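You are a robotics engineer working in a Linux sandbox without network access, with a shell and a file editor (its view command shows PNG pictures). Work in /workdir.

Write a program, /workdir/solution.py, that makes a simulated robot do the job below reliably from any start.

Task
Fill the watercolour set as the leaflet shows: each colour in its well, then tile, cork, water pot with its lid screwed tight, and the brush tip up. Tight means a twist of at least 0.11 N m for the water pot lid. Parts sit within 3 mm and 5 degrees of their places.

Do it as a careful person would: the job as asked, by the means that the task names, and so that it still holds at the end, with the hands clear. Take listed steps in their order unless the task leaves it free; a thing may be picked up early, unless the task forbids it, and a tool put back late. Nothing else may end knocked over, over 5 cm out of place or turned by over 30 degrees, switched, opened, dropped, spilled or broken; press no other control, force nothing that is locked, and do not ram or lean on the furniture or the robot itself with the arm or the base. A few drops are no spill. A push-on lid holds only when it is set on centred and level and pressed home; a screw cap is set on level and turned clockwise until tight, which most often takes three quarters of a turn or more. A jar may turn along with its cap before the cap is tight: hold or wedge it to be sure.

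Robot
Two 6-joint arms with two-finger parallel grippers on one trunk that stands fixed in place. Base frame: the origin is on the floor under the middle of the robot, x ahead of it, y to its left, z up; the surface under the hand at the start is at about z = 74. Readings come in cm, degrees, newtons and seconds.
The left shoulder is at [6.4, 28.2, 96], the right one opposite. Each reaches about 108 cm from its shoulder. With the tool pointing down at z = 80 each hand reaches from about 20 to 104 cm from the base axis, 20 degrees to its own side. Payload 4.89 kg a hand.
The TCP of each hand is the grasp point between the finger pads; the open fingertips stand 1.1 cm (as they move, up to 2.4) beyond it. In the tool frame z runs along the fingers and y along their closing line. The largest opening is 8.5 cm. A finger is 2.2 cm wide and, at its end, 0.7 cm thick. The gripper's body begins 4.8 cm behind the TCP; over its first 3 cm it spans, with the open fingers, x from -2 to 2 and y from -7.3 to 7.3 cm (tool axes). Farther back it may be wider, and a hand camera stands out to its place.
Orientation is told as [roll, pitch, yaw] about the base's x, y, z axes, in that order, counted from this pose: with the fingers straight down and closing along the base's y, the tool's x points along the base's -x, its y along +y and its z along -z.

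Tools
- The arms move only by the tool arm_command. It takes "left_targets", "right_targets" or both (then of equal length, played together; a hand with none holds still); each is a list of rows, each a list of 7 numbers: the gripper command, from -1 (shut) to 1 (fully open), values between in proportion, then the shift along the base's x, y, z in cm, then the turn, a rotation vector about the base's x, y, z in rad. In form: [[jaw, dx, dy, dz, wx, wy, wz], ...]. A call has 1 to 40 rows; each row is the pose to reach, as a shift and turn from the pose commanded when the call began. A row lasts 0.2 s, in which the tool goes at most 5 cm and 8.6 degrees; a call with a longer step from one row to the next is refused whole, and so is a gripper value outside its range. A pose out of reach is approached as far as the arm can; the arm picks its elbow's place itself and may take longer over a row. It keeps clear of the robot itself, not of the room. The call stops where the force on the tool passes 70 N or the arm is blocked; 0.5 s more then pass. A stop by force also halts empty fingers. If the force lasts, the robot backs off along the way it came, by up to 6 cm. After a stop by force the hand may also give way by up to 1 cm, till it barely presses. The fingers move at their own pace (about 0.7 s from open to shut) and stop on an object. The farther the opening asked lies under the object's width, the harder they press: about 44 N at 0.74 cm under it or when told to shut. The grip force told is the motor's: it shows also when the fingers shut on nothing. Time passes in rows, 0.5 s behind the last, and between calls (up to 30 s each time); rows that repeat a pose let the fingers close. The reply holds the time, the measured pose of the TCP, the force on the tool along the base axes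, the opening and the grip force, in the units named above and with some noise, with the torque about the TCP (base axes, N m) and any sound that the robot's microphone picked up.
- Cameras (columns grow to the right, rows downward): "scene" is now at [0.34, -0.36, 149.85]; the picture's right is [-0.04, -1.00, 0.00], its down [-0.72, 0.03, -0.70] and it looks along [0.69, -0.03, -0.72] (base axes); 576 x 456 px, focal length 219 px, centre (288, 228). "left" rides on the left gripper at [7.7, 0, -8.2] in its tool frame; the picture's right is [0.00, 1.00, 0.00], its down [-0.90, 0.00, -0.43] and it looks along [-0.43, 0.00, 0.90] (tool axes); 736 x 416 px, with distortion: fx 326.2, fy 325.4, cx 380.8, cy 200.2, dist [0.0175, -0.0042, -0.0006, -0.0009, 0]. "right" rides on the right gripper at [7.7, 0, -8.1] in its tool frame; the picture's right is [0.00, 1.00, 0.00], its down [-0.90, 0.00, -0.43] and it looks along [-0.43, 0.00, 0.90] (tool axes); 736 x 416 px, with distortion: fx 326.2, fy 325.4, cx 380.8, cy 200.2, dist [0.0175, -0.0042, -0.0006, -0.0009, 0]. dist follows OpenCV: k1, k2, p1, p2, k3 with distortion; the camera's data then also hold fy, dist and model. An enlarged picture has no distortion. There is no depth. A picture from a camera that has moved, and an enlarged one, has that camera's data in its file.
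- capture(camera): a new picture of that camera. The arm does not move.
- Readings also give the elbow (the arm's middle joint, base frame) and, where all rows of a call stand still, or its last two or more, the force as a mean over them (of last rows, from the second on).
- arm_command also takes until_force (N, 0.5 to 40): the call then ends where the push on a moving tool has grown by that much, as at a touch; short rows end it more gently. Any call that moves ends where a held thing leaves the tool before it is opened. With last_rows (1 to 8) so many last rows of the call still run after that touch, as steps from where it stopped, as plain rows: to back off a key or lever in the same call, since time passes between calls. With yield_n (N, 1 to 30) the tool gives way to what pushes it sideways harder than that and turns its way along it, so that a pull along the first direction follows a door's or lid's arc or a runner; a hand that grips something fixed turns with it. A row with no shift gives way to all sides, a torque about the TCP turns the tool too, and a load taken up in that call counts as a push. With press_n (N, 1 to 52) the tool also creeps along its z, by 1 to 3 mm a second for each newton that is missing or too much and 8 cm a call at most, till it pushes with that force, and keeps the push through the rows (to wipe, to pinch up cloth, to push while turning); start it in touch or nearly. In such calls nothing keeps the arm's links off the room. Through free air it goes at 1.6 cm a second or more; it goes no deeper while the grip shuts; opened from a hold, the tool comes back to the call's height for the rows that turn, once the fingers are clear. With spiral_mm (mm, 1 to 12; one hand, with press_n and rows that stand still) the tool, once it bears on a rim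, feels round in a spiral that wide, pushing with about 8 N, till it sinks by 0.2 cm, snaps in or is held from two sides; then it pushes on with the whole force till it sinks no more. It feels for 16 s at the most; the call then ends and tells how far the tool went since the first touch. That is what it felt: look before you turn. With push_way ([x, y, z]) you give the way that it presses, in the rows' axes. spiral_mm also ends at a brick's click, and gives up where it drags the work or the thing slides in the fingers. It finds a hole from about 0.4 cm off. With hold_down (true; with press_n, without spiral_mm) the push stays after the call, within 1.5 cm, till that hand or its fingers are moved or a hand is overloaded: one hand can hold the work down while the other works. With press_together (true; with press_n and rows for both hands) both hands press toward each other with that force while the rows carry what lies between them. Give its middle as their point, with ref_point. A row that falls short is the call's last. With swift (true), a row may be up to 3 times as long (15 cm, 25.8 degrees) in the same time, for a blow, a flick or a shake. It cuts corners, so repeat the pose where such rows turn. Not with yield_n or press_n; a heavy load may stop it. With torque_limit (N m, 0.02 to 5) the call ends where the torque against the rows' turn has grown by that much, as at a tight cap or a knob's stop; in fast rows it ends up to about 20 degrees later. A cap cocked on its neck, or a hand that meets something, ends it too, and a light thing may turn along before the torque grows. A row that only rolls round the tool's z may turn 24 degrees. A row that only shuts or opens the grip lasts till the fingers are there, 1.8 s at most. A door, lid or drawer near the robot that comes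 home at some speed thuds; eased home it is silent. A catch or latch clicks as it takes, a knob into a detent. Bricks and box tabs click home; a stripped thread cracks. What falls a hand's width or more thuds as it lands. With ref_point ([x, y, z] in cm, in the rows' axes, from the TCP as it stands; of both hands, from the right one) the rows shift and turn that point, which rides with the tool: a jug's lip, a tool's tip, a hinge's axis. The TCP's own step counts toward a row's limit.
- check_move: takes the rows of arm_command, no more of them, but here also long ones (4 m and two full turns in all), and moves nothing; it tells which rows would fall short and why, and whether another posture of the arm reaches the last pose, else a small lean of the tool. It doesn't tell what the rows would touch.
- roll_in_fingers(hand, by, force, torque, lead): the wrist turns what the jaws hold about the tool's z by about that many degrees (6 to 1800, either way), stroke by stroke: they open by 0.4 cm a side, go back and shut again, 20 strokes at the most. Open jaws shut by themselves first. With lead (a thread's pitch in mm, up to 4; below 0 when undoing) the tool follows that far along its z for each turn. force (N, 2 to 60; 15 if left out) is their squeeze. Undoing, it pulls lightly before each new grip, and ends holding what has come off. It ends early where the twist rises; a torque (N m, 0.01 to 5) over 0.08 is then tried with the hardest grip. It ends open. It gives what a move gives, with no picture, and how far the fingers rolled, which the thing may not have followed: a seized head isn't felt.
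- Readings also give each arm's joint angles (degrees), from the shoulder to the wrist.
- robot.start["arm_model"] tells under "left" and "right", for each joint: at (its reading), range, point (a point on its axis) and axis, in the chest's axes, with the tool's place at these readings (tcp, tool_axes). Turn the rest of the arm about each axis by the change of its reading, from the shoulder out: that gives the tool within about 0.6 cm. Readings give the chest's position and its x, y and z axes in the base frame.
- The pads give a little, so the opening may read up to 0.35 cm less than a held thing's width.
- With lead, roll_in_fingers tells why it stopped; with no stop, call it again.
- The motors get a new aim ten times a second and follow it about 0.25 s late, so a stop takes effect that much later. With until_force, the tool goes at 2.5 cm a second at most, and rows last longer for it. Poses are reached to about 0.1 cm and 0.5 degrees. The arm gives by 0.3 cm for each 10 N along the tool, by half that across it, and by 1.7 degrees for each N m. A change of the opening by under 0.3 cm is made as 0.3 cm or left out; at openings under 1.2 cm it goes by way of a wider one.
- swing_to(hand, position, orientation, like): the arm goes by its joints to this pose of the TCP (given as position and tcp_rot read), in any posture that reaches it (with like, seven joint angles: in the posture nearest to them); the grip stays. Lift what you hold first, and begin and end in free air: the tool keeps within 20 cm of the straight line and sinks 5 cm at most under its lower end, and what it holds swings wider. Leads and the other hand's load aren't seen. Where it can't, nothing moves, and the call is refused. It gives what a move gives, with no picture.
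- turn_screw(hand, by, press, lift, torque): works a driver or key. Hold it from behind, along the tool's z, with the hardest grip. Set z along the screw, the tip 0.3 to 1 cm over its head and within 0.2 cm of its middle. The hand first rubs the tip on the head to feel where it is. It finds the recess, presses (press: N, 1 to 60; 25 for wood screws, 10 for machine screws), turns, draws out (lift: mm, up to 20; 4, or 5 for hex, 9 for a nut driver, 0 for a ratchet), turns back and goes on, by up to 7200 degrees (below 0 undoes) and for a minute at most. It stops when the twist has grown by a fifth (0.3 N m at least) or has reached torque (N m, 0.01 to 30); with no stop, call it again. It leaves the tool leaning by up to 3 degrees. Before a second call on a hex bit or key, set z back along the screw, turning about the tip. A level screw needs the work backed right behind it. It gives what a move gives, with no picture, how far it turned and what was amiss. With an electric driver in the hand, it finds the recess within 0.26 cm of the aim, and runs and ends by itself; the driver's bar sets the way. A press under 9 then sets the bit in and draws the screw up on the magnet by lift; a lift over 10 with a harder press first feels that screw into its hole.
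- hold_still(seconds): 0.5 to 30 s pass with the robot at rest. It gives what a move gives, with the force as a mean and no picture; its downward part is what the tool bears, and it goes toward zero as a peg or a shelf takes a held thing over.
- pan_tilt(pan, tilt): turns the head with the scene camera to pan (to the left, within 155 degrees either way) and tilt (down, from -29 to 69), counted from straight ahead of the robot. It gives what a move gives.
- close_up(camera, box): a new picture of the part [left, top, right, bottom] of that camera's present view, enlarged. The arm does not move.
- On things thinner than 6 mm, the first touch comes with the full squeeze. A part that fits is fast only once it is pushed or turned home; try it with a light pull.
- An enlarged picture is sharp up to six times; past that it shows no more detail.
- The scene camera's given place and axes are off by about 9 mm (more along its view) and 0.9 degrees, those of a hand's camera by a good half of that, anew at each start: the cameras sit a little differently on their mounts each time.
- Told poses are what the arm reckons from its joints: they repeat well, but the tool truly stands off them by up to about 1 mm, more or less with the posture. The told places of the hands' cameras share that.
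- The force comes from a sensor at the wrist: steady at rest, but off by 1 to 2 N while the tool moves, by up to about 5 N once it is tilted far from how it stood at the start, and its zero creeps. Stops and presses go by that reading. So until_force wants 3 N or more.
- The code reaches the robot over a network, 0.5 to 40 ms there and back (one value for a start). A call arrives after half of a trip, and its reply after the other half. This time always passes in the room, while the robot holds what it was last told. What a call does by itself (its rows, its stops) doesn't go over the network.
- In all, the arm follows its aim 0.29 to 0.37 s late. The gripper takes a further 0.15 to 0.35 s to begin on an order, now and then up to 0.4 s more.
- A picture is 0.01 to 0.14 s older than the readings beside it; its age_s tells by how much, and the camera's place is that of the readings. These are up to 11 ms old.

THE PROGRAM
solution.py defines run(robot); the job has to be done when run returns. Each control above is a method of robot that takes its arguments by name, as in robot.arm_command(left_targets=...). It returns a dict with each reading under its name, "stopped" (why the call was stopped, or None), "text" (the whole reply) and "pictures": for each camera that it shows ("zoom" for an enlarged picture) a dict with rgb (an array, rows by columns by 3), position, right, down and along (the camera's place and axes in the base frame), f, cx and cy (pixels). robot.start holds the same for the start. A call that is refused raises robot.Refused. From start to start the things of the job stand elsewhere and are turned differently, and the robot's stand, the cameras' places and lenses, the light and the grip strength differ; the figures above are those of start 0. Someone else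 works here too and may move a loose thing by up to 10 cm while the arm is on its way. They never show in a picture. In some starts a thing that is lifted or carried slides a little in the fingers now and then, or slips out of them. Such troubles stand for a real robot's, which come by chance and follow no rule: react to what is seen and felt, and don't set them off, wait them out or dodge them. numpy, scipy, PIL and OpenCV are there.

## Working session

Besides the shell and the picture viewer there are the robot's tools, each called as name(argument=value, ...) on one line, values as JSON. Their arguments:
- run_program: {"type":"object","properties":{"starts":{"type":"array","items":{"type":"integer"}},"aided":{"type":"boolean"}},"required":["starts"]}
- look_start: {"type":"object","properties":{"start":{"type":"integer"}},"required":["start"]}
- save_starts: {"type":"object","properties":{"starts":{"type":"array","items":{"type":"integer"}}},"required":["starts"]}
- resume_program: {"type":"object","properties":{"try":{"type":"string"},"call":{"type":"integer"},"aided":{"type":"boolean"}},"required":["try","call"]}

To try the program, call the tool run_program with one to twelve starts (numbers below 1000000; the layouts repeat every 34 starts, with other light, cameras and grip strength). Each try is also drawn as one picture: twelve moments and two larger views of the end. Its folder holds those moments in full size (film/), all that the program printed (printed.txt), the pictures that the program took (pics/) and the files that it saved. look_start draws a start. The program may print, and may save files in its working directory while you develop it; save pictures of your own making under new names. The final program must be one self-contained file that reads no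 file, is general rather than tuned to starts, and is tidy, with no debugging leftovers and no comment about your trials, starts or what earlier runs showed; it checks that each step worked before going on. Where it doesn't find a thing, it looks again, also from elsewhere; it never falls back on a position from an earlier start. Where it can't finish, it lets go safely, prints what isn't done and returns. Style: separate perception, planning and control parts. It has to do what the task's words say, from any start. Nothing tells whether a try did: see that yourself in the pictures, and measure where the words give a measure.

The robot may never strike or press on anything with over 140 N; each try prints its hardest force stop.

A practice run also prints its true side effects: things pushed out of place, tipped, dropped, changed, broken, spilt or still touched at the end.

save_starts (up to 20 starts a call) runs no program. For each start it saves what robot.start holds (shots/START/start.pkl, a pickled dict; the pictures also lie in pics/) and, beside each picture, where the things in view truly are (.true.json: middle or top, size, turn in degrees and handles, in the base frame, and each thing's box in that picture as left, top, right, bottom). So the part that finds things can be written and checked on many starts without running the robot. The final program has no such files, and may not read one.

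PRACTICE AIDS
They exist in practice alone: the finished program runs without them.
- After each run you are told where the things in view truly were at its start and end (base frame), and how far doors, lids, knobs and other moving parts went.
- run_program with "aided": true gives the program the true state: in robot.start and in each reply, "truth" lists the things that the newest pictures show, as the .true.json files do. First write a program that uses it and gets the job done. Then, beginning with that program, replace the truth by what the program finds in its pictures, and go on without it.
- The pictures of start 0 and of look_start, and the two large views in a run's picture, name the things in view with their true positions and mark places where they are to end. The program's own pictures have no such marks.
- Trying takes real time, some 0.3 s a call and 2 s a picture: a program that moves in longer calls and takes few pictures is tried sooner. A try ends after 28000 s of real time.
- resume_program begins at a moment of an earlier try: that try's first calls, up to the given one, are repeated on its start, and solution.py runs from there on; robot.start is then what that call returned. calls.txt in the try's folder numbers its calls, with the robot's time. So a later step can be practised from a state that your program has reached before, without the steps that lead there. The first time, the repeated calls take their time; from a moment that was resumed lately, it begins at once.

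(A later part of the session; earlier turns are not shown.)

```bash
cd /workdir && cat src/d3_world.py
```

```text
# --------------------------------------------------------------------------------------
# What is known about the workplace
# --------------------------------------------------------------------------------------

class Thing:
    """A part: its shape and pose, the name of its place once it sits there, and what has been learnt of it."""

    def __init__(self, shape, pose, support):
        self.shape, self.pose, self.support = shape, pose, support
        self.seated_as = None
        self.paint_notes, self.paint_hint = [], np.full(len(PAINTS), 8.0)
        self.doubts, self.inspected = 0, False

    def boxes(self):
        return [box.moved(self.pose) for box in self.shape.boxes]

    def upright(self):
        return self.pose[2, 2] > 0.75

    def note_paint(self, view, close):
        """Notes how badly each paint explains a picture. Paint seen from the side says little; a sure note that
        gainsays the earlier ones replaces them."""
        colour = paint_of(view, self.pose) if self.shape is PAN else None
        if colour is None:
            return
        if not self.upright():
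            self.paint_notes, self.paint_hint = [], np.minimum(paint_misfits(colour, 0.35), 12)
            return
        weight, gain_spread = (1.0, 0.07) if close else (0.6, 0.12)
        misfits = weight * np.minimum(paint_misfits(colour, gain_spread), 25)
        earlier = self.paint_misfits()
        if close and (earlier + misfits).min() > earlier.min() + misfits.min() + 10:
            self.paint_notes = []
        self.paint_notes.append(misfits)

    def paint_misfits(self):
        """The likeliest paint's mean misfit, and for the others what all notes together hold against them."""
        if not self.paint_notes:
            return self.paint_hint
        total = np.sum(self.paint_notes, axis=0)
        return total - total.min() * (1 - 1 / len(self.paint_notes))

    def misfit(self, name):
        """How badly the named paint explains what was seen."""
        return self.paint_misfits()[list(PAINTS).index(name)] if name in PAINTS else 0.0

    def distrust(self):
        """How likely it is that a mere pattern of edges was taken for a part."""
        toppled = self.shape is not BRUSH and not self.upright()
        return 5 * self.doubts + 30 * max(0, 0.9 - self.support) + 3 * toppled

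    def certain(self):
        least = 0.68 if self.upright() or self.shape is BRUSH else 0.8
        return self.inspected or (self.support > least and not self.doubts)


class Workplace:
    """The board with the furniture around it, the holder and the parts; also the sightings and grips that failed."""

    def __init__(self, board, holder):
        self.board, self.holder = board, holder
        self.things, self.unnamed, self.clutter = [], [], []
        self.refuted, self.shunned = [], []

    @property
    def table_height(self):
        return self.board[2, 3] - BOARD_SIZE[2]

    def leaflet(self):
        """The leaflet leans back behind the board's far edge."""
        foot = self.board @ pose_of((17.1, 0, -0.35), turn(Y, 30))
        return Box.between((0, -21, -1), (6, 21, 30)).moved(foot)

    def furniture(self):
        drop = -BOARD_SIZE[2]
        table, wall = Box.between((-60, -90, drop - 20), (60, 90, drop)), Box.between((33, -90, drop), (60, 90, 90))
        brush_rest = [Box.between((10.7, y - 0.42, 0), (12.9, y + 0.42, 1.1)) for y in (-1.5, 4.6)]
        fixed = [box.moved(self.board) for box in [table, wall, BOARD.body] + brush_rest]
        return fixed + [self.leaflet()] + self.clutter

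    def obstacles(self, without=None):
        boxes = [box for thing in self.things if thing is not without for box in thing.boxes()]
        return self.furniture() + [HOLDER.body.moved(self.holder)] + boxes

    def ground(self, point):
        """The height of the surface under a point, or None where no part can lie."""
        x, y, _ = carry(inverse(self.board), point)
        if not (-42 < x < 27 and abs(y) < 58) or (x > 17.5 and abs(y) < 21):
            return None
        tops = [thing.pose[2, 3] + thing.shape.height for thing in self.things
                if thing.seated_as and thing.shape is not BRUSH
                and np.all(np.abs(carry(inverse(thing.pose), point)[:2]) < thing.shape.body.half[:2] + 0.9)]
        if tops:
            return max(tops)
        for slab, pose in ((HOLDER, self.holder), (BOARD, self.board)):
            if np.all(np.abs(carry(inverse(pose), point)[:2]) < slab.body.half[:2]):
                return pose[2, 3]
        return self.table_height

    def screens_around(self, thing):
        """Boxes of what stands near a thing and may hide it."""
        middle = middle_of(thing.shape, thing.pose)
        near = [other for other in self.things
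                if other is not thing and 1.5 < np.linalg.norm(middle_of(other.shape, other.pose) - middle) < 14]
        return [box.grown(0.1) for other in near for box in other.boxes()] + [HOLDER.body.moved(self.holder)]

    def seated(self, name):
        return next((thing for thing in self.things if thing.seated_as == name), None)

    def wanted(self, shape):
        """The names of the parts of a shape that aren't in their places yet."""
        return [name for name in STEPS if SHAPES[name] is shape and not self.seated(name)]

    def naming(self):
        """The loose thing that is likeliest to be each wanted part. The paints are shared out all at once."""
        found = {}
        for shape in KINDS:
            names = self.wanted(shape)
            things = [thing for thing in self.things if thing.shape is shape and not thing.seated_as]
            costs = np.reshape([thing.misfit(name) + thing.distrust() for thing in things for name in names],
                               (len(things), len(names)))
            found.update((names[column], things[row]) for row, column in zip(*linear_sum_assignment(costs)))
        return found

    def missing(self, names):
        """Those of the named parts that haven't been seen anywhere beyond much doubt."""
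        naming = self.naming()
        return [name for name in names if not self.seated(name) and not (name in naming and naming[name].certain())]

    def rival(self, name):
        """A pan not yet inspected that is taken for a paint which the named pan might show as well; or None."""
        naming = self.naming()
        thing = naming[name]
        if name not in PAINTS or not thing.upright():
            return None
        return next((other for paint, other in naming.items() if paint in PAINTS and not other.inspected
                     and thing.misfit(paint) < thing.misfit(name) + 12), None)

    def add(self, things):
        """Takes in newly seen things. No more are named than the set has parts; the others are kept in reserve."""
        known = self.things + self.unnamed
        for thing in things:
            thing.doubts = sum(other.shape is thing.shape and overlap(thing, other) for other in self.refuted)
            same = [other for other in known
                    if other.shape is thing.shape and not other.seated_as and overlap(thing, other)]
            if all(thing.distrust() < other.distrust() - 1.5 and not other.inspected for other in same):
                known = [other for other in known if other not in same] + [thing]
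        self.things = known
        likeliest = list(self.naming().values())
        self.things = [thing for thing in known if thing.seated_as or thing in likeliest]
        self.unnamed = [thing for thing in known if thing not in self.things]

    def refute(self, thing):
        """Forgets a thing that a close look didn't bear out, and remembers where that was."""
        self.things.remove(thing)
        self.refuted.append(thing)
        self.add([])

    def support_of(self, thing, view):
        """How well a picture bears out that a thing is where it was; 1 if it doesn't show that spot."""
        fit = fit_pose(thing.shape, thing.pose, [view], 0.3, leeway(0.15, 1.5, rise=0.08), self.screens_around(thing))
        return fit.support if fit.supports else 1.0

    def is_seated(self, shape, pose):
        """Whether a shape at a pose is one of the parts that are in their places already."""
        return any(np.linalg.norm(middle_of(shape, thing.pose) - middle_of(shape, pose)) < 0.8
                   for thing in self.things if thing.seated_as and thing.shape is shape)

    def seat(self, name):
        """The pose in which a part is to end."""
        if name == "lid":
            foot = self.seated("pot").pose if self.seated("pot") else self.seat("pot")
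            return pose_of(carry(foot, Z * POT.size[2]), self.holder[:3, :3])
        return self.holder @ pose_of(np.r_[PLACES[name], -depth_of(name)])

    def sits(self, thing, name):
        seat = self.seat(name)
        distance, angle = gap_between(nearest_likeness(thing.shape, thing.pose, seat), seat)
        return distance < 0.25 and angle < 4.0

    def filled_holder(self):
        back = inverse(self.holder)
        return HOLDER.bearing([(thing.shape, back @ thing.pose) for thing in self.things if thing.seated_as])

    def move_holder(self, pose):
        level = levelled(pose)
        for thing in self.things:
            if thing.seated_as:
                thing.pose = level @ inverse(self.holder) @ thing.pose
        self.holder = level


def depth_of(name):
    """How far a part goes down into its place, or the lid over the neck."""
    return {"brush": HOLE_DEPTH, "lid": POT.height - POT.size[2]}.get(name, WELL_DEPTH)
```

```bash
cd /workdir && cat src/a_head.py src/c_shapes.py src/d1_fit.py
```

```text
"""Fills the watercolour set as its leaflet shows.

Perception fits edge models of the parts to pictures: the head camera finds them, the hand cameras
measure them. Planning picks an arm and a grip for each part, with a stop on the table where a part has to be
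turned over or handed to the other arm. Control carries the part to its well, lines it up by sight, lowers it
by touch and checks that it sits.
"""

import functools
import itertools

import cv2
import numpy as np
from scipy.optimize import least_squares, linear_sum_assignment
from scipy.spatial.transform import Rotation

# --------------------------------------------------------------------------------------
# The job. The holder's frame has x toward its back row and y to the left; lengths are in cm.
# --------------------------------------------------------------------------------------

PAN_ROWS = {6.4: ("yellow", "orange", "red", "pink", "purple", "blue"),
            0.8: ("teal", "green", "brown", "beige", "grey", "black")}
PLACES = {colour: (x, 11.0 - 4.4 * column) for x, row in PAN_ROWS.items() for column, colour in enumerate(row)}
PLACES.update(tile=(-5.6, 8.2), cork=(-5.6, -0.2), pot=(-5.6, -6.6), brush=(-5.6, -12.2))
STEPS = ("red", "orange", "yellow", "blue", "purple", "pink", "brown", "green", "teal", "black", "grey", "beige",
         "tile", "cork", "pot", "lid", "brush")

# Each paint as it shows beside the white of its pan.
PAINTS = {"yellow": (0.96, 0.80, 0.17), "orange": (0.92, 0.50, 0.20), "red": (0.71, 0.18, 0.20),
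          "pink": (0.93, 0.51, 0.71), "purple": (0.40, 0.26, 0.61), "blue": (0.20, 0.33, 0.74),
          "teal": (0.17, 0.58, 0.62), "green": (0.28, 0.58, 0.22), "brown": (0.47, 0.29, 0.21),
          "beige": (0.86, 0.74, 0.56), "grey": (0.53, 0.54, 0.60), "black": (0.19, 0.19, 0.20)}

TABLE_HEIGHT = 74.0
BOARD_SIZE = (31.0, 80.0, 0.9)
HOLDER_SIZE = (19.0, 29.0, 2.2)
HOLDER_TOP = TABLE_HEIGHT + BOARD_SIZE[2] + HOLDER_SIZE[2]
WELL_DEPTH = 0.7
HOLE_DEPTH = 1.7
LID_TWIST = 0.11
ATTEMPTS = 16

# --------------------------------------------------------------------------------------
# Perception: shapes, and the edges that they show to a camera
# --------------------------------------------------------------------------------------

class Edges:
    """Points on edges, each with the edge's direction and, if known, the way to its brighter side."""

    def __init__(self, points, tangents, bright):
        self.points, self.tangents, self.bright = points, tangents, bright

    @classmethod
    def line(cls, start, end, spacing, bright=(0, 0, 0), trim=0.12):
        start, end = np.asarray(start, float), np.asarray(end, float)
        length = np.linalg.norm(end - start)
        count = max(1, int(round((length - 2 * trim) / spacing)))
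        along = trim + (np.arange(count) + 0.5) / count * (length - 2 * trim)
        way = (end - start) / length
        return cls(start + along[:, None] * way, np.tile(way, (count, 1)), np.tile(bright, (count, 1)).astype(float))

    @classmethod
    def rectangle(cls, centre, size, spacing, outside=0, trim=0.12):
        """A level rectangle; `outside` is 1 if it is brighter outside and -1 if inside."""
        sides = []
        for axis, sign in itertools.product((0, 1), (-1, 1)):
            out, way = np.eye(3)[axis] * sign, np.eye(3)[1 - axis] * size[1 - axis] / 2
            middle = centre + out * size[axis] / 2
            sides.append(cls.line(middle - way, middle + way, spacing, out * outside, trim))
        return cls.join(sides)

    @classmethod
    def circle(cls, centre, radius, spacing, outside=0):
        angles = np.linspace(0, 2 * np.pi, max(12, int(2 * np.pi * radius / spacing)), endpoint=False)
        out = np.column_stack([np.cos(angles), np.sin(angles), 0 * angles])
        return cls(centre + radius * out, np.cross(Z, out), out * outside)

    @classmethod
    def join(cls, many):
        many = [cls(*np.zeros((3, 0, 3)))] + list(many)
        return cls(*(np.vstack([getattr(edges, name) for edges in many]) for name in ("points", "tangents", "bright")))

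    def only(self, keep):
        return Edges(self.points[keep], self.tangents[keep], self.bright[keep])

    def moved(self, pose):
        rotation = pose[:3, :3].T
        return Edges(carry(pose, self.points), self.tangents @ rotation, self.bright @ rotation)

    def past(self, eye, boxes):
        """The edges that none of the boxes hides."""
        keep = np.ones(len(self.points), bool)
        for box in boxes:
            keep &= ~box.hides(eye, self.points)
        return self.only(keep)


class Face:
    """A flat patch of a shape that shows in one even colour: its frame (z outward) and its size."""

    def __init__(self, centre, normal, first_axis, size, oval=False):
        self.frame = pose_of(centre, np.column_stack([first_axis, np.cross(normal, first_axis), normal]))
        self.size, self.oval = np.array(size, float), oval

    def spots(self):
        """Points well inside the patch."""
        grid = np.array(list(itertools.product((-0.3, -0.15, 0, 0.15, 0.3), repeat=2))) * self.size
        return carry(self.frame, np.column_stack([grid, np.zeros(len(grid))]))


def bevelled(corner, normals, bevel, eye):
    """The shift from the sharp edge between two faces to the line that shows when that edge is bevelled."""
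    facing = normals @ (eye - corner)
    if facing.min() > 0:
        return -bevel * normals.mean(axis=0)
    return -bevel * normals[facing.argmax() if facing.sum() > 0 else facing.argmin()]


class Block:
    """A box-shaped part with its origin in the middle of its bevelled foot."""

    folds = 2

    def __init__(self, size, bevel, bright_top=False):
        self.size = np.array(size, float)
        self.body = Box(pose_of(Z * size[2] / 2), self.size / 2)
        self.boxes = [self.body]
        self.height = size[2]
        middle = Z * size[2] / 2
        self.faces = [Face(2 * middle, Z, X, size[:2]), Face(middle + X * size[0] / 2, X, Y, size[1:]),
                      Face(middle + Y * size[1] / 2, Y, X, size[::2])]
        self.lines = []
        for first, second in ((0, 1), (0, 2), (1, 2)):
            way = np.eye(3)[3 - first - second] * self.body.half
            for signs in itertools.product((-1, 1), repeat=2):
                normals = np.eye(3)[[first, second]] * np.array(signs)[:, None]
                centre = middle + normals.sum(axis=0) * self.body.half
                bright = -normals[0] * (bright_top and normals[1, 2] > 0)
                line = Edges.line(centre - way, centre + way, 0.3, bright)
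                self.lines.append((centre, normals, bevel if normals[1, 2] < 0 else 0.02, line))

    def edges(self, eye):
        steep = unit(eye - Z * self.size[2])[2] > 0.6
        return Edges.join(
            Edges(line.points + bevelled(centre, normals, bevel, eye), line.tangents, steep * line.bright)
            for centre, normals, bevel, line in self.lines if (normals @ unit(eye - centre)).max() > 0.1)


class Pan(Block):
    """A white box with a slightly raised cake of paint."""

    def __init__(self, size, bevel, cake):
        super().__init__(size, bevel, bright_top=True)
        self.height = size[2] + cake[2]
        self.cake = Box(pose_of(Z * (size[2] + cake[2] / 2)), np.array(cake) / 2)
        self.boxes = [Box(pose_of(Z * self.height / 2), (size[0] / 2, size[1] / 2, self.height / 2))]
        self.faces = [Face(Z * self.height, Z, X, cake[:2]), Face(0 * Z, -Z, X, size[:2])] + self.faces[1:]
        self.rim = Edges.rectangle(Z * size[2], (self.size[:2] + cake[:2]) / 2, 0.2, outside=1, trim=0.35)
        self.cake_sides = []
        for axis, sign in itertools.product((0, 1), (-1, 1)):
            out, way = np.eye(3)[axis] * sign, np.eye(3)[1 - axis] * cake[1 - axis] / 2
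            foot = out * cake[axis] / 2 + Z * size[2]
            self.cake_sides.append((out, foot, Edges.line(foot - way, foot + way, 0.25, trim=0.2)))

    def edges(self, eye):
        shown = [super().edges(eye).past(eye, [self.cake])]
        rise = Z * (self.height - self.size[2])
        for out, foot, line in self.cake_sides if eye[2] > self.height else ():
            sight = unit(eye - foot)
            outward = out - sight * (sight @ out)
            lift = rise + bevelled(foot + rise, np.array([out, Z]), 0.05, eye) if sight @ out < 0 else 0
            shown.append(Edges(line.points + lift, line.tangents, line.bright + outward))
        return Edges.join(shown)


class Round:
    """A part turned about its z axis. `profile` lists (z, radius); `seams` are the entries where its shade changes."""

    folds = 24

    def __init__(self, profile, seams):
        self.profile, self.seams = np.array(profile, float), seams
        self.height, width = self.profile[-1, 0], 2 * self.profile[:, 1].max()
        self.size = np.array([width, width, self.height])
        self.body = Box(pose_of(Z * self.height / 2), self.size / 2)
        self.rings = [Edges.circle(Z * z, radius, min(0.25, radius / 4)) for z, radius in self.profile]
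        self.boxes = [Box(pose_of(Z * (z0 + z1) / 2, turn(Z, angle)), (0.97 * radius, 0.42 * radius, (z1 - z0) / 2))
                      for (z0, r0), (z1, r1) in zip(self.profile, self.profile[1:])
                      for radius in [max(r0, r1)] for angle in (0, 45, 90, 135)]
        self.faces = [Face(Z * self.height, Z, X, (width, width), oval=True)]
        rises = np.diff(self.profile, axis=0)
        self.normals = np.vstack([(0, -1), unit(rises * (1, -1)), (0, 1)])

    def edges(self, eye):
        shown = []
        for index, ring in enumerate(self.rings):
            sight = unit(eye - ring.points)
            outward = (sight * np.cross(ring.tangents, Z)).sum(axis=1)
            below, above = self.normals[index:index + 2] @ np.array([outward, sight[:, 2]])
            shown.append(ring.only((np.maximum(below, above) > 0.12) & ((below * above < 0) | (index in self.seams))))
        azimuth, away = np.arctan2(eye[1], eye[0]), np.hypot(eye[0], eye[1])
        for (z0, r0), (z1, r1) in zip(self.profile, self.profile[1:]):
            cosine = (r0 + (r1 - r0) * (eye[2] - z0) / (z1 - z0)) / max(away, 1e-6)
            if abs(cosine) < 0.8:
                for angle in azimuth + np.array([-1, 1]) * np.arccos(cosine):
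                    out = np.array([np.cos(angle), np.sin(angle), 0.0])
                    shown.append(Edges.line(r0 * out + z0 * Z, r1 * out + z1 * Z, 0.25))
        return Edges.join(shown)


class Pot(Block):
    """A square block with a round, open neck."""

    folds = 4

    def __init__(self, size, bevel, height, neck_radius, mouth_radius):
        super().__init__(size, bevel)
        self.neck = Round([(size[2], neck_radius), (height, neck_radius)], seams=[1])
        self.mouth = Edges.circle(Z * height, mouth_radius, 0.25, outside=1)
        self.boxes = [self.body] + self.neck.boxes
        self.height = height
        self.faces = [self.faces[1], Face(Z * height, Z, X, (2 * mouth_radius,) * 2, oval=True)]

    def edges(self, eye):
        body = super().edges(eye).past(eye, self.neck.boxes)
        neck = self.neck.edges(eye)
        neck = neck.only(neck.points[:, 2] > self.size[2] + 0.05).past(eye, [self.body.grown(-0.05)])
        return Edges.join([body, neck] + ([self.mouth] if unit(eye - Z * self.height)[2] > 0.2 else []))


class Slab:
    """A flat thing with its origin in the middle of its top, marks on it, and parts that ride on it."""

    def __init__(self, size, marks=(), riders=()):
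        self.size = size
        self.body = Box(pose_of(-Z * size[2] / 2), np.array(size) / 2)
        self.marks, self.riders = list(marks), list(riders)
        self.own = Edges.join([Edges.rectangle(np.zeros(3), size, 0.7)] + self.marks)

    def bearing(self, riders):
        return Slab(self.size, self.marks, riders)

    def edges(self, eye):
        parts = [shape.edges(carry(inverse(pose), eye)).moved(pose) for shape, pose in self.riders]
        owners = np.array([owner for owner, part in enumerate(parts) for _ in part.points])
        covers = [(owner, box.moved(pose)) for owner, (shape, pose) in enumerate(self.riders) for box in shape.boxes]
        riding = Edges.join(parts)
        keep = riding.points[:, 2] > 0.5
        for owner, box in covers:
            keep &= (owners == owner) | ~box.hides(eye, riding.points)
        return Edges.join([self.own.past(eye, [box.grown(0.25) for _, box in covers]), riding.only(keep)])


PAN = Pan((4.0, 2.6, 1.4), 0.1, cake=(3.72, 2.32, 0.14))
TILE = Block((5.0, 8.6, 1.6), 0.1)
CORK = Block((5.0, 3.6, 2.2), 0.18)
POT = Pot((4.6, 4.6, 3.0), 0.14, height=4.1, neck_radius=1.8, mouth_radius=1.54)
LID = Round([(0.05, 2.14), (1.38, 2.14)], seams=[0, 1])
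BRUSH = Round([(0, 0.48), (0.15, 0.635), (6.96, 0.635), (7.65, 0.49), (9.45, 0.4), (10.17, 0.45), (11.75, 0.06)],
              seams=[0, 3, 4])
KINDS = (PAN, TILE, CORK, POT, LID, BRUSH)
SHAPES = {**dict.fromkeys(PAINTS, PAN), "tile": TILE, "cork": CORK, "pot": POT, "lid": LID, "brush": BRUSH}

BOARD = Slab(BOARD_SIZE)
HOLDER = Slab(HOLDER_SIZE,
              [Edges.circle(np.r_[place, 0], 0.69, 0.15, outside=1) if name == "brush" else
               Edges.rectangle(np.r_[place, 0], SHAPES[name].size[:2] + 0.16, 0.4, outside=1)
               for name, place in PLACES.items()])


def likenesses(shape, pose):
    """All poses in which the shape looks and fits the same."""
    return [pose @ pose_of(rotation=turn(Z, 360 * fold / shape.folds)) for fold in range(shape.folds)]


def nearest_likeness(shape, pose, other):
    """The likeness of a pose that is turned least from another pose."""
    if isinstance(shape, Round):
        return pose_of(pose[:3, 3], align(other[:3, 2], pose[:3, 2]) @ other[:3, :3])
    return min(likenesses(shape, pose), key=lambda like: gap_between(like, other)[1])


def middle_of(shape, pose):
    return carry(pose, shape.body.pose[:3, 3])


def sag_of(shape, rotation):
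    """How far a shape's lowest point lies under its middle."""
    if isinstance(shape, Round):
        return abs(rotation[2, 2]) * shape.body.half[2] + np.hypot(*rotation[2, :2]) * shape.body.half[0]
    return np.abs(rotation[2]) @ shape.body.half

# --------------------------------------------------------------------------------------
# Perception: pictures, and fitting a shape's pose to the edges in them
# --------------------------------------------------------------------------------------

class View:
    """A picture with its camera. `mount` corrects the camera's told pose; `screens` hide what is behind them."""

    def __init__(self, picture, camera, mount, screens=()):
        self.camera, self.screens = camera, list(screens)
        self.focal, self.centre = picture["f"], np.array([picture["cx"], picture["cy"]], float)
        image = np.ascontiguousarray(picture["rgb"])
        if "dist" in picture:
            told, square = (np.array([[self.focal, 0, self.centre[0]], [0, fy, self.centre[1]], [0, 0, 1]])
                            for fy in (picture["fy"], self.focal))
            image = cv2.undistort(image, told, np.array(picture["dist"], float), None, square)
        self.centre -= 0.5
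        self.image = image.astype(np.float32) / 255
        self.size = np.array(image.shape[1::-1])
        self.told = told_pose(picture)
        self.pose = self.told @ mount
        self.blurs = {}

    @property
    def eye(self):
        return self.pose[:3, 3]

    def local(self, points):
        return (np.asarray(points, float) - self.eye) @ self.pose[:3, :3]

    def project(self, points):
        local = self.local(points)
        return self.focal * local[..., :2] / np.maximum(local[..., 2:], 1e-3) + self.centre

    def rays(self, pixels):
        flat = (np.asarray(pixels, float) - self.centre) / self.focal
        return unit(np.concatenate([flat, np.ones_like(flat[..., :1])], axis=-1) @ self.pose[:3, :3].T)

    def at_height(self, pixels, height):
        rays = self.rays(pixels)
        return self.eye + rays * (height - self.eye[2]) / np.minimum(rays[..., 2:], -1e-3)

    def scale(self, point):
        """Pixels per cm at a point."""
        return self.focal / max(self.local(point)[2], 1e-3)

    def inside(self, points, margin=3):
        pixels = self.project(points)
        return np.all((pixels >= margin) & (pixels <= self.size - 1 - margin), axis=-1)

    def blurred(self, sigma):
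        if sigma not in self.blurs:
            self.blurs[sigma] = cv2.GaussianBlur(self.image, (0, 0), sigma)
        return self.blurs[sigma]

    def sample(self, pixels, sigma=0.6):
        flat = np.asarray(pixels, np.float32).reshape(len(pixels), -1, 2)
        values = cv2.remap(self.blurred(sigma), flat, None, cv2.INTER_LINEAR, borderMode=cv2.BORDER_REPLICATE)
        return values.reshape(np.shape(pixels)[:-1] + (3,))

    def edges_of(self, shape, pose, screens=()):
        """The edges of a shape at a pose that this picture can show."""
        edges = shape.edges(carry(inverse(pose), self.eye)).moved(pose)
        return edges.only(self.inside(edges.points)).past(self.eye, self.screens + list(screens))


def told_pose(picture):
    axes = np.column_stack([picture["right"], picture["down"], picture["along"]])
    return pose_of(picture["position"], Rotation.from_matrix(axes).as_matrix())


def paste(part, whole):
    """Copies a picture into a wider one that is taken from the same place."""
    scale, size = whole["f"] / part["f"], whole["rgb"].shape[1::-1]
    shift = [whole[key] - 0.5 - scale * (part[key] - 0.5) for key in ("cx", "cy")]
    matrix = np.column_stack([scale * np.eye(2), shift])
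    warped = cv2.warpAffine(part["rgb"], matrix, size, flags=cv2.INTER_CUBIC, borderMode=cv2.BORDER_REPLICATE)
    covered = cv2.warpAffine(np.ones(part["rgb"].shape[:2], np.uint8), matrix, size, flags=cv2.INTER_NEAREST) > 0
    whole["rgb"][covered] = warped[covered]


class Matches:
    """For each edge point, the likeliest edge of the picture within `reach` pixels across it."""

    def __init__(self, view, edges, reach):
        self.view, self.points = view, edges.points
        pixels = view.project(edges.points)
        along = view.project(edges.points + 0.1 * edges.tangents) - pixels
        self.normals = unit(along[:, ::-1] * (1, -1))
        polarity = np.sign(((view.project(edges.points + 0.1 * edges.bright) - pixels) * self.normals).sum(axis=1))
        stride = 1 if reach < 8 else 2 if reach < 20 else 4
        count = int(np.ceil(reach / stride)) + 2
        offsets = np.arange(-count, count + 1) * stride
        taps = np.linspace(-1, 1, 5)[:, None] * along[:, None, None]
        grid = pixels[:, None, None] + offsets[:, None, None] * self.normals[:, None, None] + taps
        profile = view.sample(grid, 0.6 * stride).mean(axis=2)
        slope = profile[:, 2:] - profile[:, :-2]
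        strength = np.linalg.norm(slope, axis=2)
        strength *= slope.sum(axis=2) * polarity[:, None] > -0.4 * strength
        before, peak, after = strength[:, :-2], strength[:, 1:-1], strength[:, 2:]
        contrast = peak / (0.15 + profile[:, 2:-2].mean(axis=2))
        summit = 0.5 * (after - before) / np.maximum(2 * peak - before - after, 1e-9)
        offsets = offsets[2:-2] + stride * np.clip(summit, -1, 1)
        merit = contrast / (contrast + 0.12) * np.exp(-(offsets / reach) ** 2) * (peak >= before) * (peak > after)
        best = np.arange(len(pixels)), merit.argmax(axis=1)
        self.offsets = offsets[best]
        self.weights = np.clip((contrast[best] - 0.02) / 0.08, 0, 1) * (merit[best] > 0)
        self.targets = (pixels * self.normals).sum(axis=1) + self.offsets

    def linearised(self, points, origin):
        """Pixel errors of the (moved) points, and how they change with a step of the pose."""
        view = self.view
        local = view.local(points)
        errors = self.targets - (view.project(points) * self.normals).sum(axis=1)
        slant = -(self.normals * local[:, :2]).sum(axis=1) / local[:, 2]
        gradient = (np.column_stack([self.normals, slant]) * view.focal / local[:, 2:]) @ view.pose[:3, :3].T
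        return errors, np.hstack([gradient, np.cross(points - origin, gradient)])


class Fit:
    """A fitted pose, the share of the shape's edges that the pictures bear out, and how sure the pose is."""

    def __init__(self, pose, support=0.0, information=None, supports=()):
        self.pose, self.support, self.information, self.supports = pose, support, information, list(supports)


def leeway(shift, tilt, spin=None, rise=None):
    """Information matrix of a prior belief in a pose, from its spreads (cm, degrees)."""
    spreads = np.r_[shift, shift, rise or shift, np.radians([tilt, tilt, spin or tilt])]
    return np.diag(spreads ** -2.0)


def fit_pose(shape, guess, views, reach=0.5, prior=leeway(2.0, 30.0), screens=()):
    """Refines a pose that is within about `reach` cm, so that the shape's edges lie on those in the views."""
    pose, information = guess, prior
    for stage in (1.0, 0.7, 0.45, 0.25, 0.12, 0.0):
        matches = []
        for view in views:
            edges = view.edges_of(shape, pose, screens)
            if len(edges.points) >= 8:
                pixels = max(2.0, stage * reach * view.scale(edges.points.mean(axis=0)))
                matches.append((Matches(view, edges, pixels), pixels))
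        if not matches:
            return Fit(guess)
        back = inverse(pose)
        for tolerance in (0.7, 0.4, 0.3):
            information, pull = prior.copy(), prior @ step_between(pose, guess)
            for match, pixels in matches:
                errors, jacobian = match.linearised(carry(pose @ back, match.points), pose[:3, 3])
                weights = match.weights / (1 + (errors / (tolerance * pixels)) ** 2) ** 2 / (0.5 * pixels) ** 2
                information += jacobian.T @ (jacobian * weights[:, None])
                pull += jacobian.T @ (weights * errors)
            pose = nudged(pose, np.linalg.solve(information, pull))
    found = [edge_support(view, shape, pose, screens) for view in views]
    supports = [share for share, count in found if count >= 8]
    return Fit(pose, float(np.mean(supports)) if supports else 0.0, information, supports)


def fit_in_hand(shape, tool, in_hand, pads, view, screens):
    """The pose of a held part. It is taken to sit as before, unless it has plainly slid or pitched between the pads."""
    pivot = tool @ pose_of(pads)

    def fitted(x, z, pitch, reach, spreads):
        guess = pivot @ pose_of((x, 0, z), turn(Y, pitch)) @ inverse(pivot) @ tool @ in_hand
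        change = np.kron(np.eye(2), tool[:3, :3].T)
        change[:3, 3:] = tool[:3, :3].T @ np.cross(np.eye(3), (pivot - guess)[:3, 3]).T
        change /= np.r_[spreads[0], 0.06, spreads[1], np.radians([0.5, spreads[2], 0.5])][:, None]
        return fit_pose(shape, guess, [view], reach, change.T @ change, screens)

    steady = fitted(0, 0, 0, 0.13, (0.1, 0.03, 0.4))
    if steady.support > 0.85:
        return steady
    slides = [(0, 0)] + [turn(Z, angle + 120 * length)[:2, 0] * length
                         for length in (0.25, 0.5) for angle in range(0, 360, 60)]
    others = [(0.0, fitted(x, z, 0, 0.2, (0.25, 0.25, 4.0))) for x, z in slides]
    if max(steady.support, *(fit.support for _, fit in others)) < 0.62:
        others += [(0.1, fitted(x, z, pitch, 0.35, (0.4, 0.4, 8.0)))
                   for x, z, pitch in itertools.product((0, -0.7, 0.7), (0, 0.7), (0, -12, 12, -25, 25))]
    outline = view.edges_of(shape, steady.pose, screens).points

    def merit(option):
        penalty, fit = option
        motion = nearest_likeness(shape, fit.pose, steady.pose) @ inverse(steady.pose)
        pixels = np.abs(view.project(carry(motion, outline)) - view.project(outline)).max(initial=0)
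        return fit.support - penalty - (0.12 if pixels > 4 else 0.25)

    best = max(others, key=merit)
    return best[1] if merit(best) > steady.support else steady


def follow_slab(slab, pose, view, screens):
    """The pose of a slab that stands where it stood, or has been pushed by some millimetres."""
    prior = leeway(0.3, 0.15, spin=1.0, rise=0.05)
    best = fit_pose(slab, pose, [view], 0.3, prior, screens)
    if best.support < 0.75:
        pushes = [turn(Z, angle + 75 * length) @ X * length for length in (0.35, 0.75) for angle in range(0, 360, 60)]
        pushed = max((fit_pose(slab, shifted(pose, push), [view], 0.3, prior, screens) for push in pushes),
                     key=lambda fit: fit.support)
        if pushed.support > best.support + 0.05:
            best = fit_pose(slab, pushed.pose, [view], 0.2, prior, screens)
    return best


def edge_support(view, shape, pose, screens=()):
    """The share of a shape's edge points that lie on an edge of the picture, and their number."""
    edges = view.edges_of(shape, pose, screens)
    if len(edges.points) == 0:
        return 0.0, 0
    tolerance = max(1.0, 0.04 * view.scale(edges.points.mean(axis=0)))
    match = Matches(view, edges, 1.5 * tolerance)
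    return float(np.mean(match.weights * (np.abs(match.offsets) < tolerance))), len(edges.points)
```

```bash
cd /workdir && cat src/d2_detect.py
```

```text
# --------------------------------------------------------------------------------------
# Perception: finding things with no guess, naming the paints, calibrating the cameras
# --------------------------------------------------------------------------------------

def plan_view(view, centre, half, resolution):
    """The picture laid onto the level plane through `centre`; rows run along x and columns along y."""
    xs, ys = (centre[axis] + np.arange(-half[axis], half[axis], 1 / resolution) for axis in (0, 1))
    points = np.stack([*np.meshgrid(xs, ys, indexing="ij"), np.full((len(xs), len(ys)), centre[2])], axis=-1)
    return view.sample(view.project(points)), view.inside(points), points


def find_slab(view, slab, centre, half, headings):
    """The best level pose of a slab whose middle is within `half` of `centre`, by a sweep over places and headings."""
    radius = np.ceil(np.hypot(*slab.size[:2]) / 2) + 4
    image, seen, points = plan_view(view, centre, np.add(half, radius), 5)
    rows, columns = (cv2.Sobel(image, -1, *order) / 8 for order in ((0, 1), (1, 0)))
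    energy = (rows ** 2 + columns ** 2).sum(axis=2) + (0.03 * (0.15 + image.mean(axis=2))) ** 2
    field = np.dstack([(rows ** 2 - columns ** 2).sum(axis=2), 2 * (rows * columns).sum(axis=2)])
    field = field * (seen / energy)[..., None]
    field = np.ascontiguousarray(cv2.GaussianBlur(field.astype(np.float32), (0, 0), 1.5)[::2, ::2])
    side, peaks = int(5 * radius), []
    for angle in headings:
        pose = pose_of(centre, turn(Z, angle))
        edges = slab.edges(carry(inverse(pose), view.eye)).moved(pose)
        flat = view.eye + (edges.points - view.eye) * ((centre[2] - view.eye[2]) / (edges.points[:, 2:] - view.eye[2]))
        cells = np.clip(np.round((flat - centre + radius)[:, :2] * 2.5).astype(int), 0, side - 1)
        east, north = edges.tangents[:, 0], edges.tangents[:, 1]
        template = np.zeros((side, side, 2), np.float32)
        np.add.at(template, tuple(cells.T), np.column_stack([north ** 2 - east ** 2, -2 * east * north]))
        _, score, _, (column, row) = cv2.minMaxLoc(cv2.matchTemplate(field, template, cv2.TM_CCORR))
        peaks.append((score, pose_of(points[2 * row, 2 * column] + (radius, radius, 0), pose[:3, :3])))
    peaks.sort(key=lambda peak: -peak[0])
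    prior = leeway(1.5, 1.0, spin=4.0, rise=1.0)
    return max((fit_pose(slab, pose, [view], 0.7, prior) for _, pose in peaks[:5]), key=lambda fit: fit.support)


def parallelogram(outline):
    """Centre and side vectors of the parallelogram around an outline, and the share of it that the outline fills."""
    moments = cv2.moments(outline)
    spread = np.array([[moments["mu20"], moments["mu11"]], [moments["mu11"], moments["mu02"]]]) / moments["m00"]
    stretch = np.linalg.cholesky(spread + 0.05 * np.eye(2))
    corners = cv2.boxPoints(cv2.minAreaRect((outline[:, 0] @ np.linalg.inv(stretch).T).astype(np.float32))) @ stretch.T
    sides = np.array([corners[1] - corners[0], corners[3] - corners[0]])
    return corners.mean(axis=0), sides, moments["m00"] / abs(np.linalg.det(sides))


def even_patches(view, ground):
    """Patches of even colour and of a part's size: (middle pixel, sides in pixels, fill, point near the ground)."""
    middle = view.at_height(view.size / 2, TABLE_HEIGHT)
    shrink = min(1.0, 18 / view.scale(middle))
    image = cv2.resize(view.image, None, fx=shrink, fy=shrink, interpolation=cv2.INTER_AREA)
    image = cv2.GaussianBlur(image, (0, 0), 0.7)
    slope = np.sqrt(sum((cv2.Sobel(image, -1, *order) ** 2).sum(axis=2) for order in ((0, 1), (1, 0)))) / 8
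    slope /= 0.15 + image.mean(axis=2)
    patches = []
    for level in (0.08, 0.05, 0.03, 0.018, 0.011):
        even = cv2.morphologyEx((slope < level).astype(np.uint8), cv2.MORPH_OPEN, np.ones((3, 3), np.uint8))
        outlines, nesting = cv2.findContours(even, cv2.RETR_CCOMP, cv2.CHAIN_APPROX_SIMPLE)
        for outline, links in zip(outlines, nesting[0] if outlines else ()):
            area = cv2.contourArea(outline)
            if links[3] >= 0 or not 50 < area < 40000 or area < 0.75 * cv2.contourArea(cv2.convexHull(outline)):
                continue
            centre, sides, fill = parallelogram(cv2.convexHull(outline))
            widths = abs(np.linalg.det(sides)) / np.linalg.norm(sides[::-1], axis=1)
            centre, sides = (centre + 0.5) / shrink - 0.5, sides * (1 + 3.2 / widths)[:, None] / shrink
            point = view.at_height(centre, TABLE_HEIGHT + 2.0)
            near = 1.5 / shrink
            known = any(np.abs(centre - other[0]).max() < near and
                        abs(abs(np.linalg.det(sides) / np.linalg.det(other[1])) - 1) < 0.15 for other in patches)
            floor = None if known else ground(point)
            if floor is not None:
                patches.append((centre, sides, fill, view.at_height(centre, floor + 1.4)))
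    return patches


def standing_on_ground(view, shape, pose, ground):
    """The pose slid along the line of sight till the shape rests on the ground."""
    for _ in range(2):
        middle = middle_of(shape, pose)
        floor = ground(middle)
        if floor is None:
            return None
        pose = shifted(pose, view.at_height(view.project(middle), floor + sag_of(shape, pose[:3, :3])) - middle)
    return pose


def poses_for_patch(view, shape, patch, ground):
    """Resting poses of a shape in which one of its faces would show as the patch."""
    centre, sides, fill, point = patch
    ray = view.rays(centre)
    rim = view.rays(centre + np.vstack([sides, -sides]) / 2)
    rim *= np.linalg.norm(point - view.eye) / (rim @ ray)[:, None]
    spans = rim[:2] - rim[2:]
    for face, order, sign in itertools.product(shape.faces, ((0, 1), (1, 0)), (1, -1)):
        if (fill > 0.9 or order[0]) if face.oval else fill < 0.8:
            continue
        flat = (spans[list(order)] / face.size[:, None]).T
        _, scales, ways = np.linalg.svd(flat)
        if not 0.82 < scales[0] < 1.16 or scales[1] < 0.25 * scales[0]:
            continue
        axes = flat / scales[0] + sign * np.sqrt(1 - (scales[1] / scales[0]) ** 2) * np.outer(ray, ways[1])
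        axes[:, 1] *= -np.sign(np.cross(*axes.T) @ ray)
        frame = pose_of(point, np.column_stack([axes, np.cross(*axes.T)]))
        upright = abs(face.frame[2, 2]) > 0.5
        spins = (0, 22, 45, 68) if face.oval and shape is POT else (0,) if upright else (0, 180)
        for spin in spins:
            pose = frame @ pose_of(rotation=turn(Z, spin)) @ inverse(face.frame)
            if pose[2, 2] > 0.79 or np.abs(pose[2, :2]).max() > 0.96 or (shape is PAN and pose[2, 2] < -0.9):
                pose = standing_on_ground(view, shape, pose, ground)
                if pose is not None:
                    yield pose


def poses_for_brush(view, ground):
    """Lying poses of the brush along long teal patches."""
    red, green, blue = view.blurred(1.0).transpose(2, 0, 1)
    teal = (np.minimum(green, blue) > 1.35 * red + 0.02) & (green > 0.7 * blue)
    teal = cv2.morphologyEx(teal.astype(np.uint8), cv2.MORPH_CLOSE, np.ones((5, 5), np.uint8))
    for outline in cv2.findContours(teal, cv2.RETR_EXTERNAL, cv2.CHAIN_APPROX_NONE)[0]:
        floor = ground(view.at_height(outline[:, 0].mean(axis=0), TABLE_HEIGHT + 2.0))
        if len(outline) < 30 or floor is None:
            continue
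        points = view.at_height(outline[:, 0], floor + 1.0)
        centre = points.mean(axis=0)
        way = np.linalg.svd(points - centre, full_matrices=False)[2][0]
        along = (points - centre) @ way
        if 5.5 < np.ptp(along) < 10.5:
            for sign in (1, -1):
                butt = centre + way * (along.max() + along.min()) / 2 - sign * way * BRUSH.profile[3, 0] / 2
                yield pose_of(butt, align(Z, sign * way))


def face_colour(view, face, pose):
    """The colour of a face, or None if the picture doesn't show it."""
    spots = carry(pose, face.spots())
    spots = Edges(spots, spots, spots).only(view.inside(spots)).past(view.eye, view.screens).points
    if len(spots) < 10 or unit(view.eye - spots[0]) @ (pose @ face.frame)[:3, 2] < 0.2:
        return None
    return np.median(view.sample(view.project(spots), 1.0), axis=0)


def brightness_around(view, shape, pose):
    """How bright the ground is around a part."""
    ring = Edges.circle(middle_of(shape, pose), 0.8 * shape.size.max(), 1.0).points
    return np.median(view.sample(view.project(ring), 1.0).mean(axis=1))


def colours_agree(view, shape, pose):
    """Whether the picture shows the shape's own colours at that pose."""
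    if shape is BRUSH:
        return True
    for like in likenesses(shape, pose)[:4]:
        for face in shape.faces:
            colour = face_colour(view, face, like)
            if colour is None or (shape is PAN and face is shape.faces[0]):
                continue
            red, green, blue = colour + 0.02
            side = (like @ face.frame)[2, 2] < 0.7
            if shape is LID:
                agrees = blue > 1.25 * red and blue > 1.15 * green
            elif shape is CORK:
                agrees = red > (1.6 if side else 1.9) * blue and red > 1.1 * green
            elif shape is POT:
                agrees = red < (1.3 if side else 1.12) * green and 0.6 * green < blue < 1.3 * green
            else:
                agrees = max(red, green, blue) < (1.9 if side else 1.35) * min(red, green, blue)
                agrees &= side or colour.mean() > 0.6 * brightness_around(view, shape, pose)
            if not agrees:
                return False
    return True


class Sighting:
    """A shape seen at a pose, and how well the picture bears that out."""

    def __init__(self, shape, fit):
        self.shape, self.pose, self.support = shape, fit.pose, fit.support
        self.middle = middle_of(shape, fit.pose)
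        self.score = fit.support + 0.15 * (fit.pose[2, 2] > 0.75 or shape is BRUSH)


def overlap(first, second):
    """Whether two things (with shape and pose) would stand in one another."""
    return any(one.shape.body.moved(one.pose).distance(middle_of(other.shape, other.pose)) < 0.5
               for one, other in ((first, second), (second, first)))


def shows_seated(view, pixel, box):
    """Whether a pixel looks at a box that stands in a well."""
    return box.hides(view.eye, view.at_height([pixel], box.pose[2, 3] - box.half[2] + WELL_DEPTH))[0]


def detect(view, shapes, ground, screens=(), seated=()):
    """The parts that a picture shows, apart from those whose boxes are given as seated.

    `ground` gives the height under a point, or None outside the workplace.
    """
    patches = [patch for patch in even_patches(view, ground)
               if not any(shows_seated(view, patch[0], box) for box in seated)]
    sightings = []
    for shape in shapes:
        guesses = poses_for_brush(view, ground) if shape is BRUSH else (
            pose for patch in patches for pose in poses_for_patch(view, shape, patch, ground))
        for guess in guesses:
            if not colours_agree(view, shape, guess) or rough_support(view, shape, guess) < 0.55:
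                continue
            fit = fit_pose(shape, guess, [view], 0.35, leeway(0.7, 6.0, spin=10.0, rise=0.3), screens)
            whole = view.inside(shape.body.moved(fit.pose).corners(), margin=-10).all()
            resting = fit.pose[2, 2] > 0.82 or np.abs(fit.pose[2, :3]).max() > 0.93 or shape is BRUSH
            if fit.support > 0.55 and whole and resting and colours_agree(view, shape, fit.pose):
                sightings.append(Sighting(shape, fit))
    kept = []
    for sighting in sorted(sightings, key=lambda sighting: -sighting.score):
        if not any(overlap(sighting, other) for other in kept):
            kept.append(sighting)
    return kept


def measure_part(shape, pose, views, ground, screens):
    """The fit that best explains several close views of a part that lies near a pose."""
    guesses = [pose]
    for view in views:
        guesses += [sighting.pose for sighting in detect(view, [shape], ground, screens)
                    if np.linalg.norm(sighting.middle - middle_of(shape, pose)) < 2.5]
    if shape is PAN and pose[2, 2] < 0.7:
        guesses += [guess @ pose_of(Z * PAN.size[2], turn(X, 180)) for guess in guesses]
    sightings = [Sighting(shape, fit_pose(shape, guess, views, 0.5, screens=screens)) for guess in guesses]
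    sightings = [sighting for sighting in sightings if all(colours_agree(view, shape, sighting.pose) for view in views)]
    if not sightings:
        return Fit(pose)
    return fit_pose(shape, max(sightings, key=lambda sighting: sighting.score).pose, views, 0.15, screens=screens)


def rough_support(view, shape, pose):
    """The share of a shape's edge points that have an edge of the picture somewhere near."""
    edges = view.edges_of(shape, pose)
    if len(edges.points) < 20:
        return 0.0
    return Matches(view, edges, max(2.0, 0.3 * view.scale(edges.points[0]))).weights.mean()


def paint_of(view, pose):
    """A pan's paint colour as a share of the white of the rim right beside it, or None if it doesn't show."""
    rim = PAN.rim.moved(pose)
    rim = rim.only(view.inside(rim.points)).past(view.eye, view.screens + [PAN.cake.moved(pose)])
    if len(rim.points) < 10 or unit(view.eye - pose[:3, 3]) @ pose[:3, 2] < 0.25:
        return None
    across = view.sample(view.project(rim.points[:, None] + np.linspace(-0.07, 0.07, 5)[:, None] * rim.bright[:, None]))
    whites = across[np.arange(len(across)), across.sum(axis=2).argmax(axis=1)]
    paints = view.sample(view.project(rim.points - 0.33 * rim.bright + 2 * PAN.cake.half[2] * pose[:3, 2]), 1.0)
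    shares = paints / np.maximum(whites, 0.05)
    darker = np.argsort(shares.sum(axis=1))[len(shares) // 6:len(shares) // 2 + 1]
    return np.median(shares[darker], axis=0)


def paint_misfits(colour, gain_spread):
    """For each paint, how badly it explains a colour, allowing for the light's strength and for glare."""
    gains = np.exp(np.linspace(-3, 3, 25) * gain_spread)[:, None, None, None]
    glares = np.linspace(0, 0.55, 12)[:, None, None]
    shown = gains * (np.array(list(PAINTS.values())) ** 2.2 + glares ** 2.2) ** (1 / 2.2)
    misfit = (((shown - colour) / 0.05) ** 2).sum(axis=-1)
    misfit += (np.log(gains[..., 0]) / gain_spread) ** 2 + (glares[..., 0] / 0.2) ** 2
    return misfit.min(axis=(0, 1))


def find_clutter(view, board):
    """Boxes around big coloured things that lie on the table beside the board, such as a cloth."""
    centre = board[:3, 3] * (1, 1, 0) + Z * (TABLE_HEIGHT + 1.0)
    image, seen, points = plan_view(view, centre, (18, 64), 2)
    table = carry(board, [(x, y, -BOARD_SIZE[2]) for x in range(-30, -17, 2) for y in range(-30, 31, 2)])
    image = image / np.median(view.sample(view.project(table), 2.4), axis=0)
    beside = np.abs(carry(inverse(board), points)[..., 1]) > BOARD_SIZE[1] / 2 + 1
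    coloured = (image.max(axis=2) > 1.7 * image.min(axis=2) + 0.05) & seen & beside
    coloured = cv2.morphologyEx(coloured.astype(np.uint8), cv2.MORPH_OPEN, np.ones((9, 9), np.uint8))
    boxes = []
    for outline in cv2.findContours(coloured, cv2.RETR_EXTERNAL, cv2.CHAIN_APPROX_SIMPLE)[0]:
        if cv2.contourArea(outline) > 250:
            border = points[outline[:, 0, 1], outline[:, 0, 0]]
            boxes.append(Box.between(border.min(axis=0) + (2, 2, -1), border.max(axis=0) + (-2, -2, 5)))
    return boxes


def holder_as_told(view, centre, half, headings):
    """A fit of the holder by a camera that isn't calibrated yet, to which it may seem higher or lower than it is."""
    for share in (0, 0.04, -0.04, 0.08, -0.08):
        rough = find_slab(view, HOLDER, centre + share * (view.eye - centre) * Z, half, headings)
        fit = fit_pose(HOLDER, rough.pose, [view], 0.15, leeway(2.0, 3.0))
        if fit.support > 0.6:
            break
    return fit


def calibrate(views, fits, guess):
    """The holder's pose and each camera's mount, from fits of the holder made with the cameras' told poses."""
    cameras = sorted({view.camera for view in views})
    weights = [np.linalg.cholesky(np.linalg.inv(np.linalg.inv(fit.information) + np.linalg.inv(leeway(0.04, 0.06)))).T
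               for fit in fits]
    spreads = [np.repeat([0.9, 0.016] if camera == "scene" else [0.5, 0.009], 3) for camera in cameras]

    def unpack(values):
        mounts = {camera: nudged(np.eye(4), step) for camera, step in zip(cameras, values[4:].reshape(-1, 6))}
        return nudged(guess, np.r_[values[:3], 0, 0, values[3]]), mounts

    def errors(values):
        holder, mounts = unpack(values)
        seen = [weight @ step_between(fit.pose, view.told @ inverse(mounts[view.camera]) @ inverse(view.told) @ holder)
                for view, fit, weight in zip(views, fits, weights)]
        height = holder[2, 3] - HOLDER_TOP
        return np.r_[np.concatenate(seen), values[4:] / np.concatenate(spreads), height / 0.04]

    return unpack(least_squares(errors, np.zeros(4 + 6 * len(cameras)), loss="soft_l1", f_scale=2.0, x_scale="jac").x)
```

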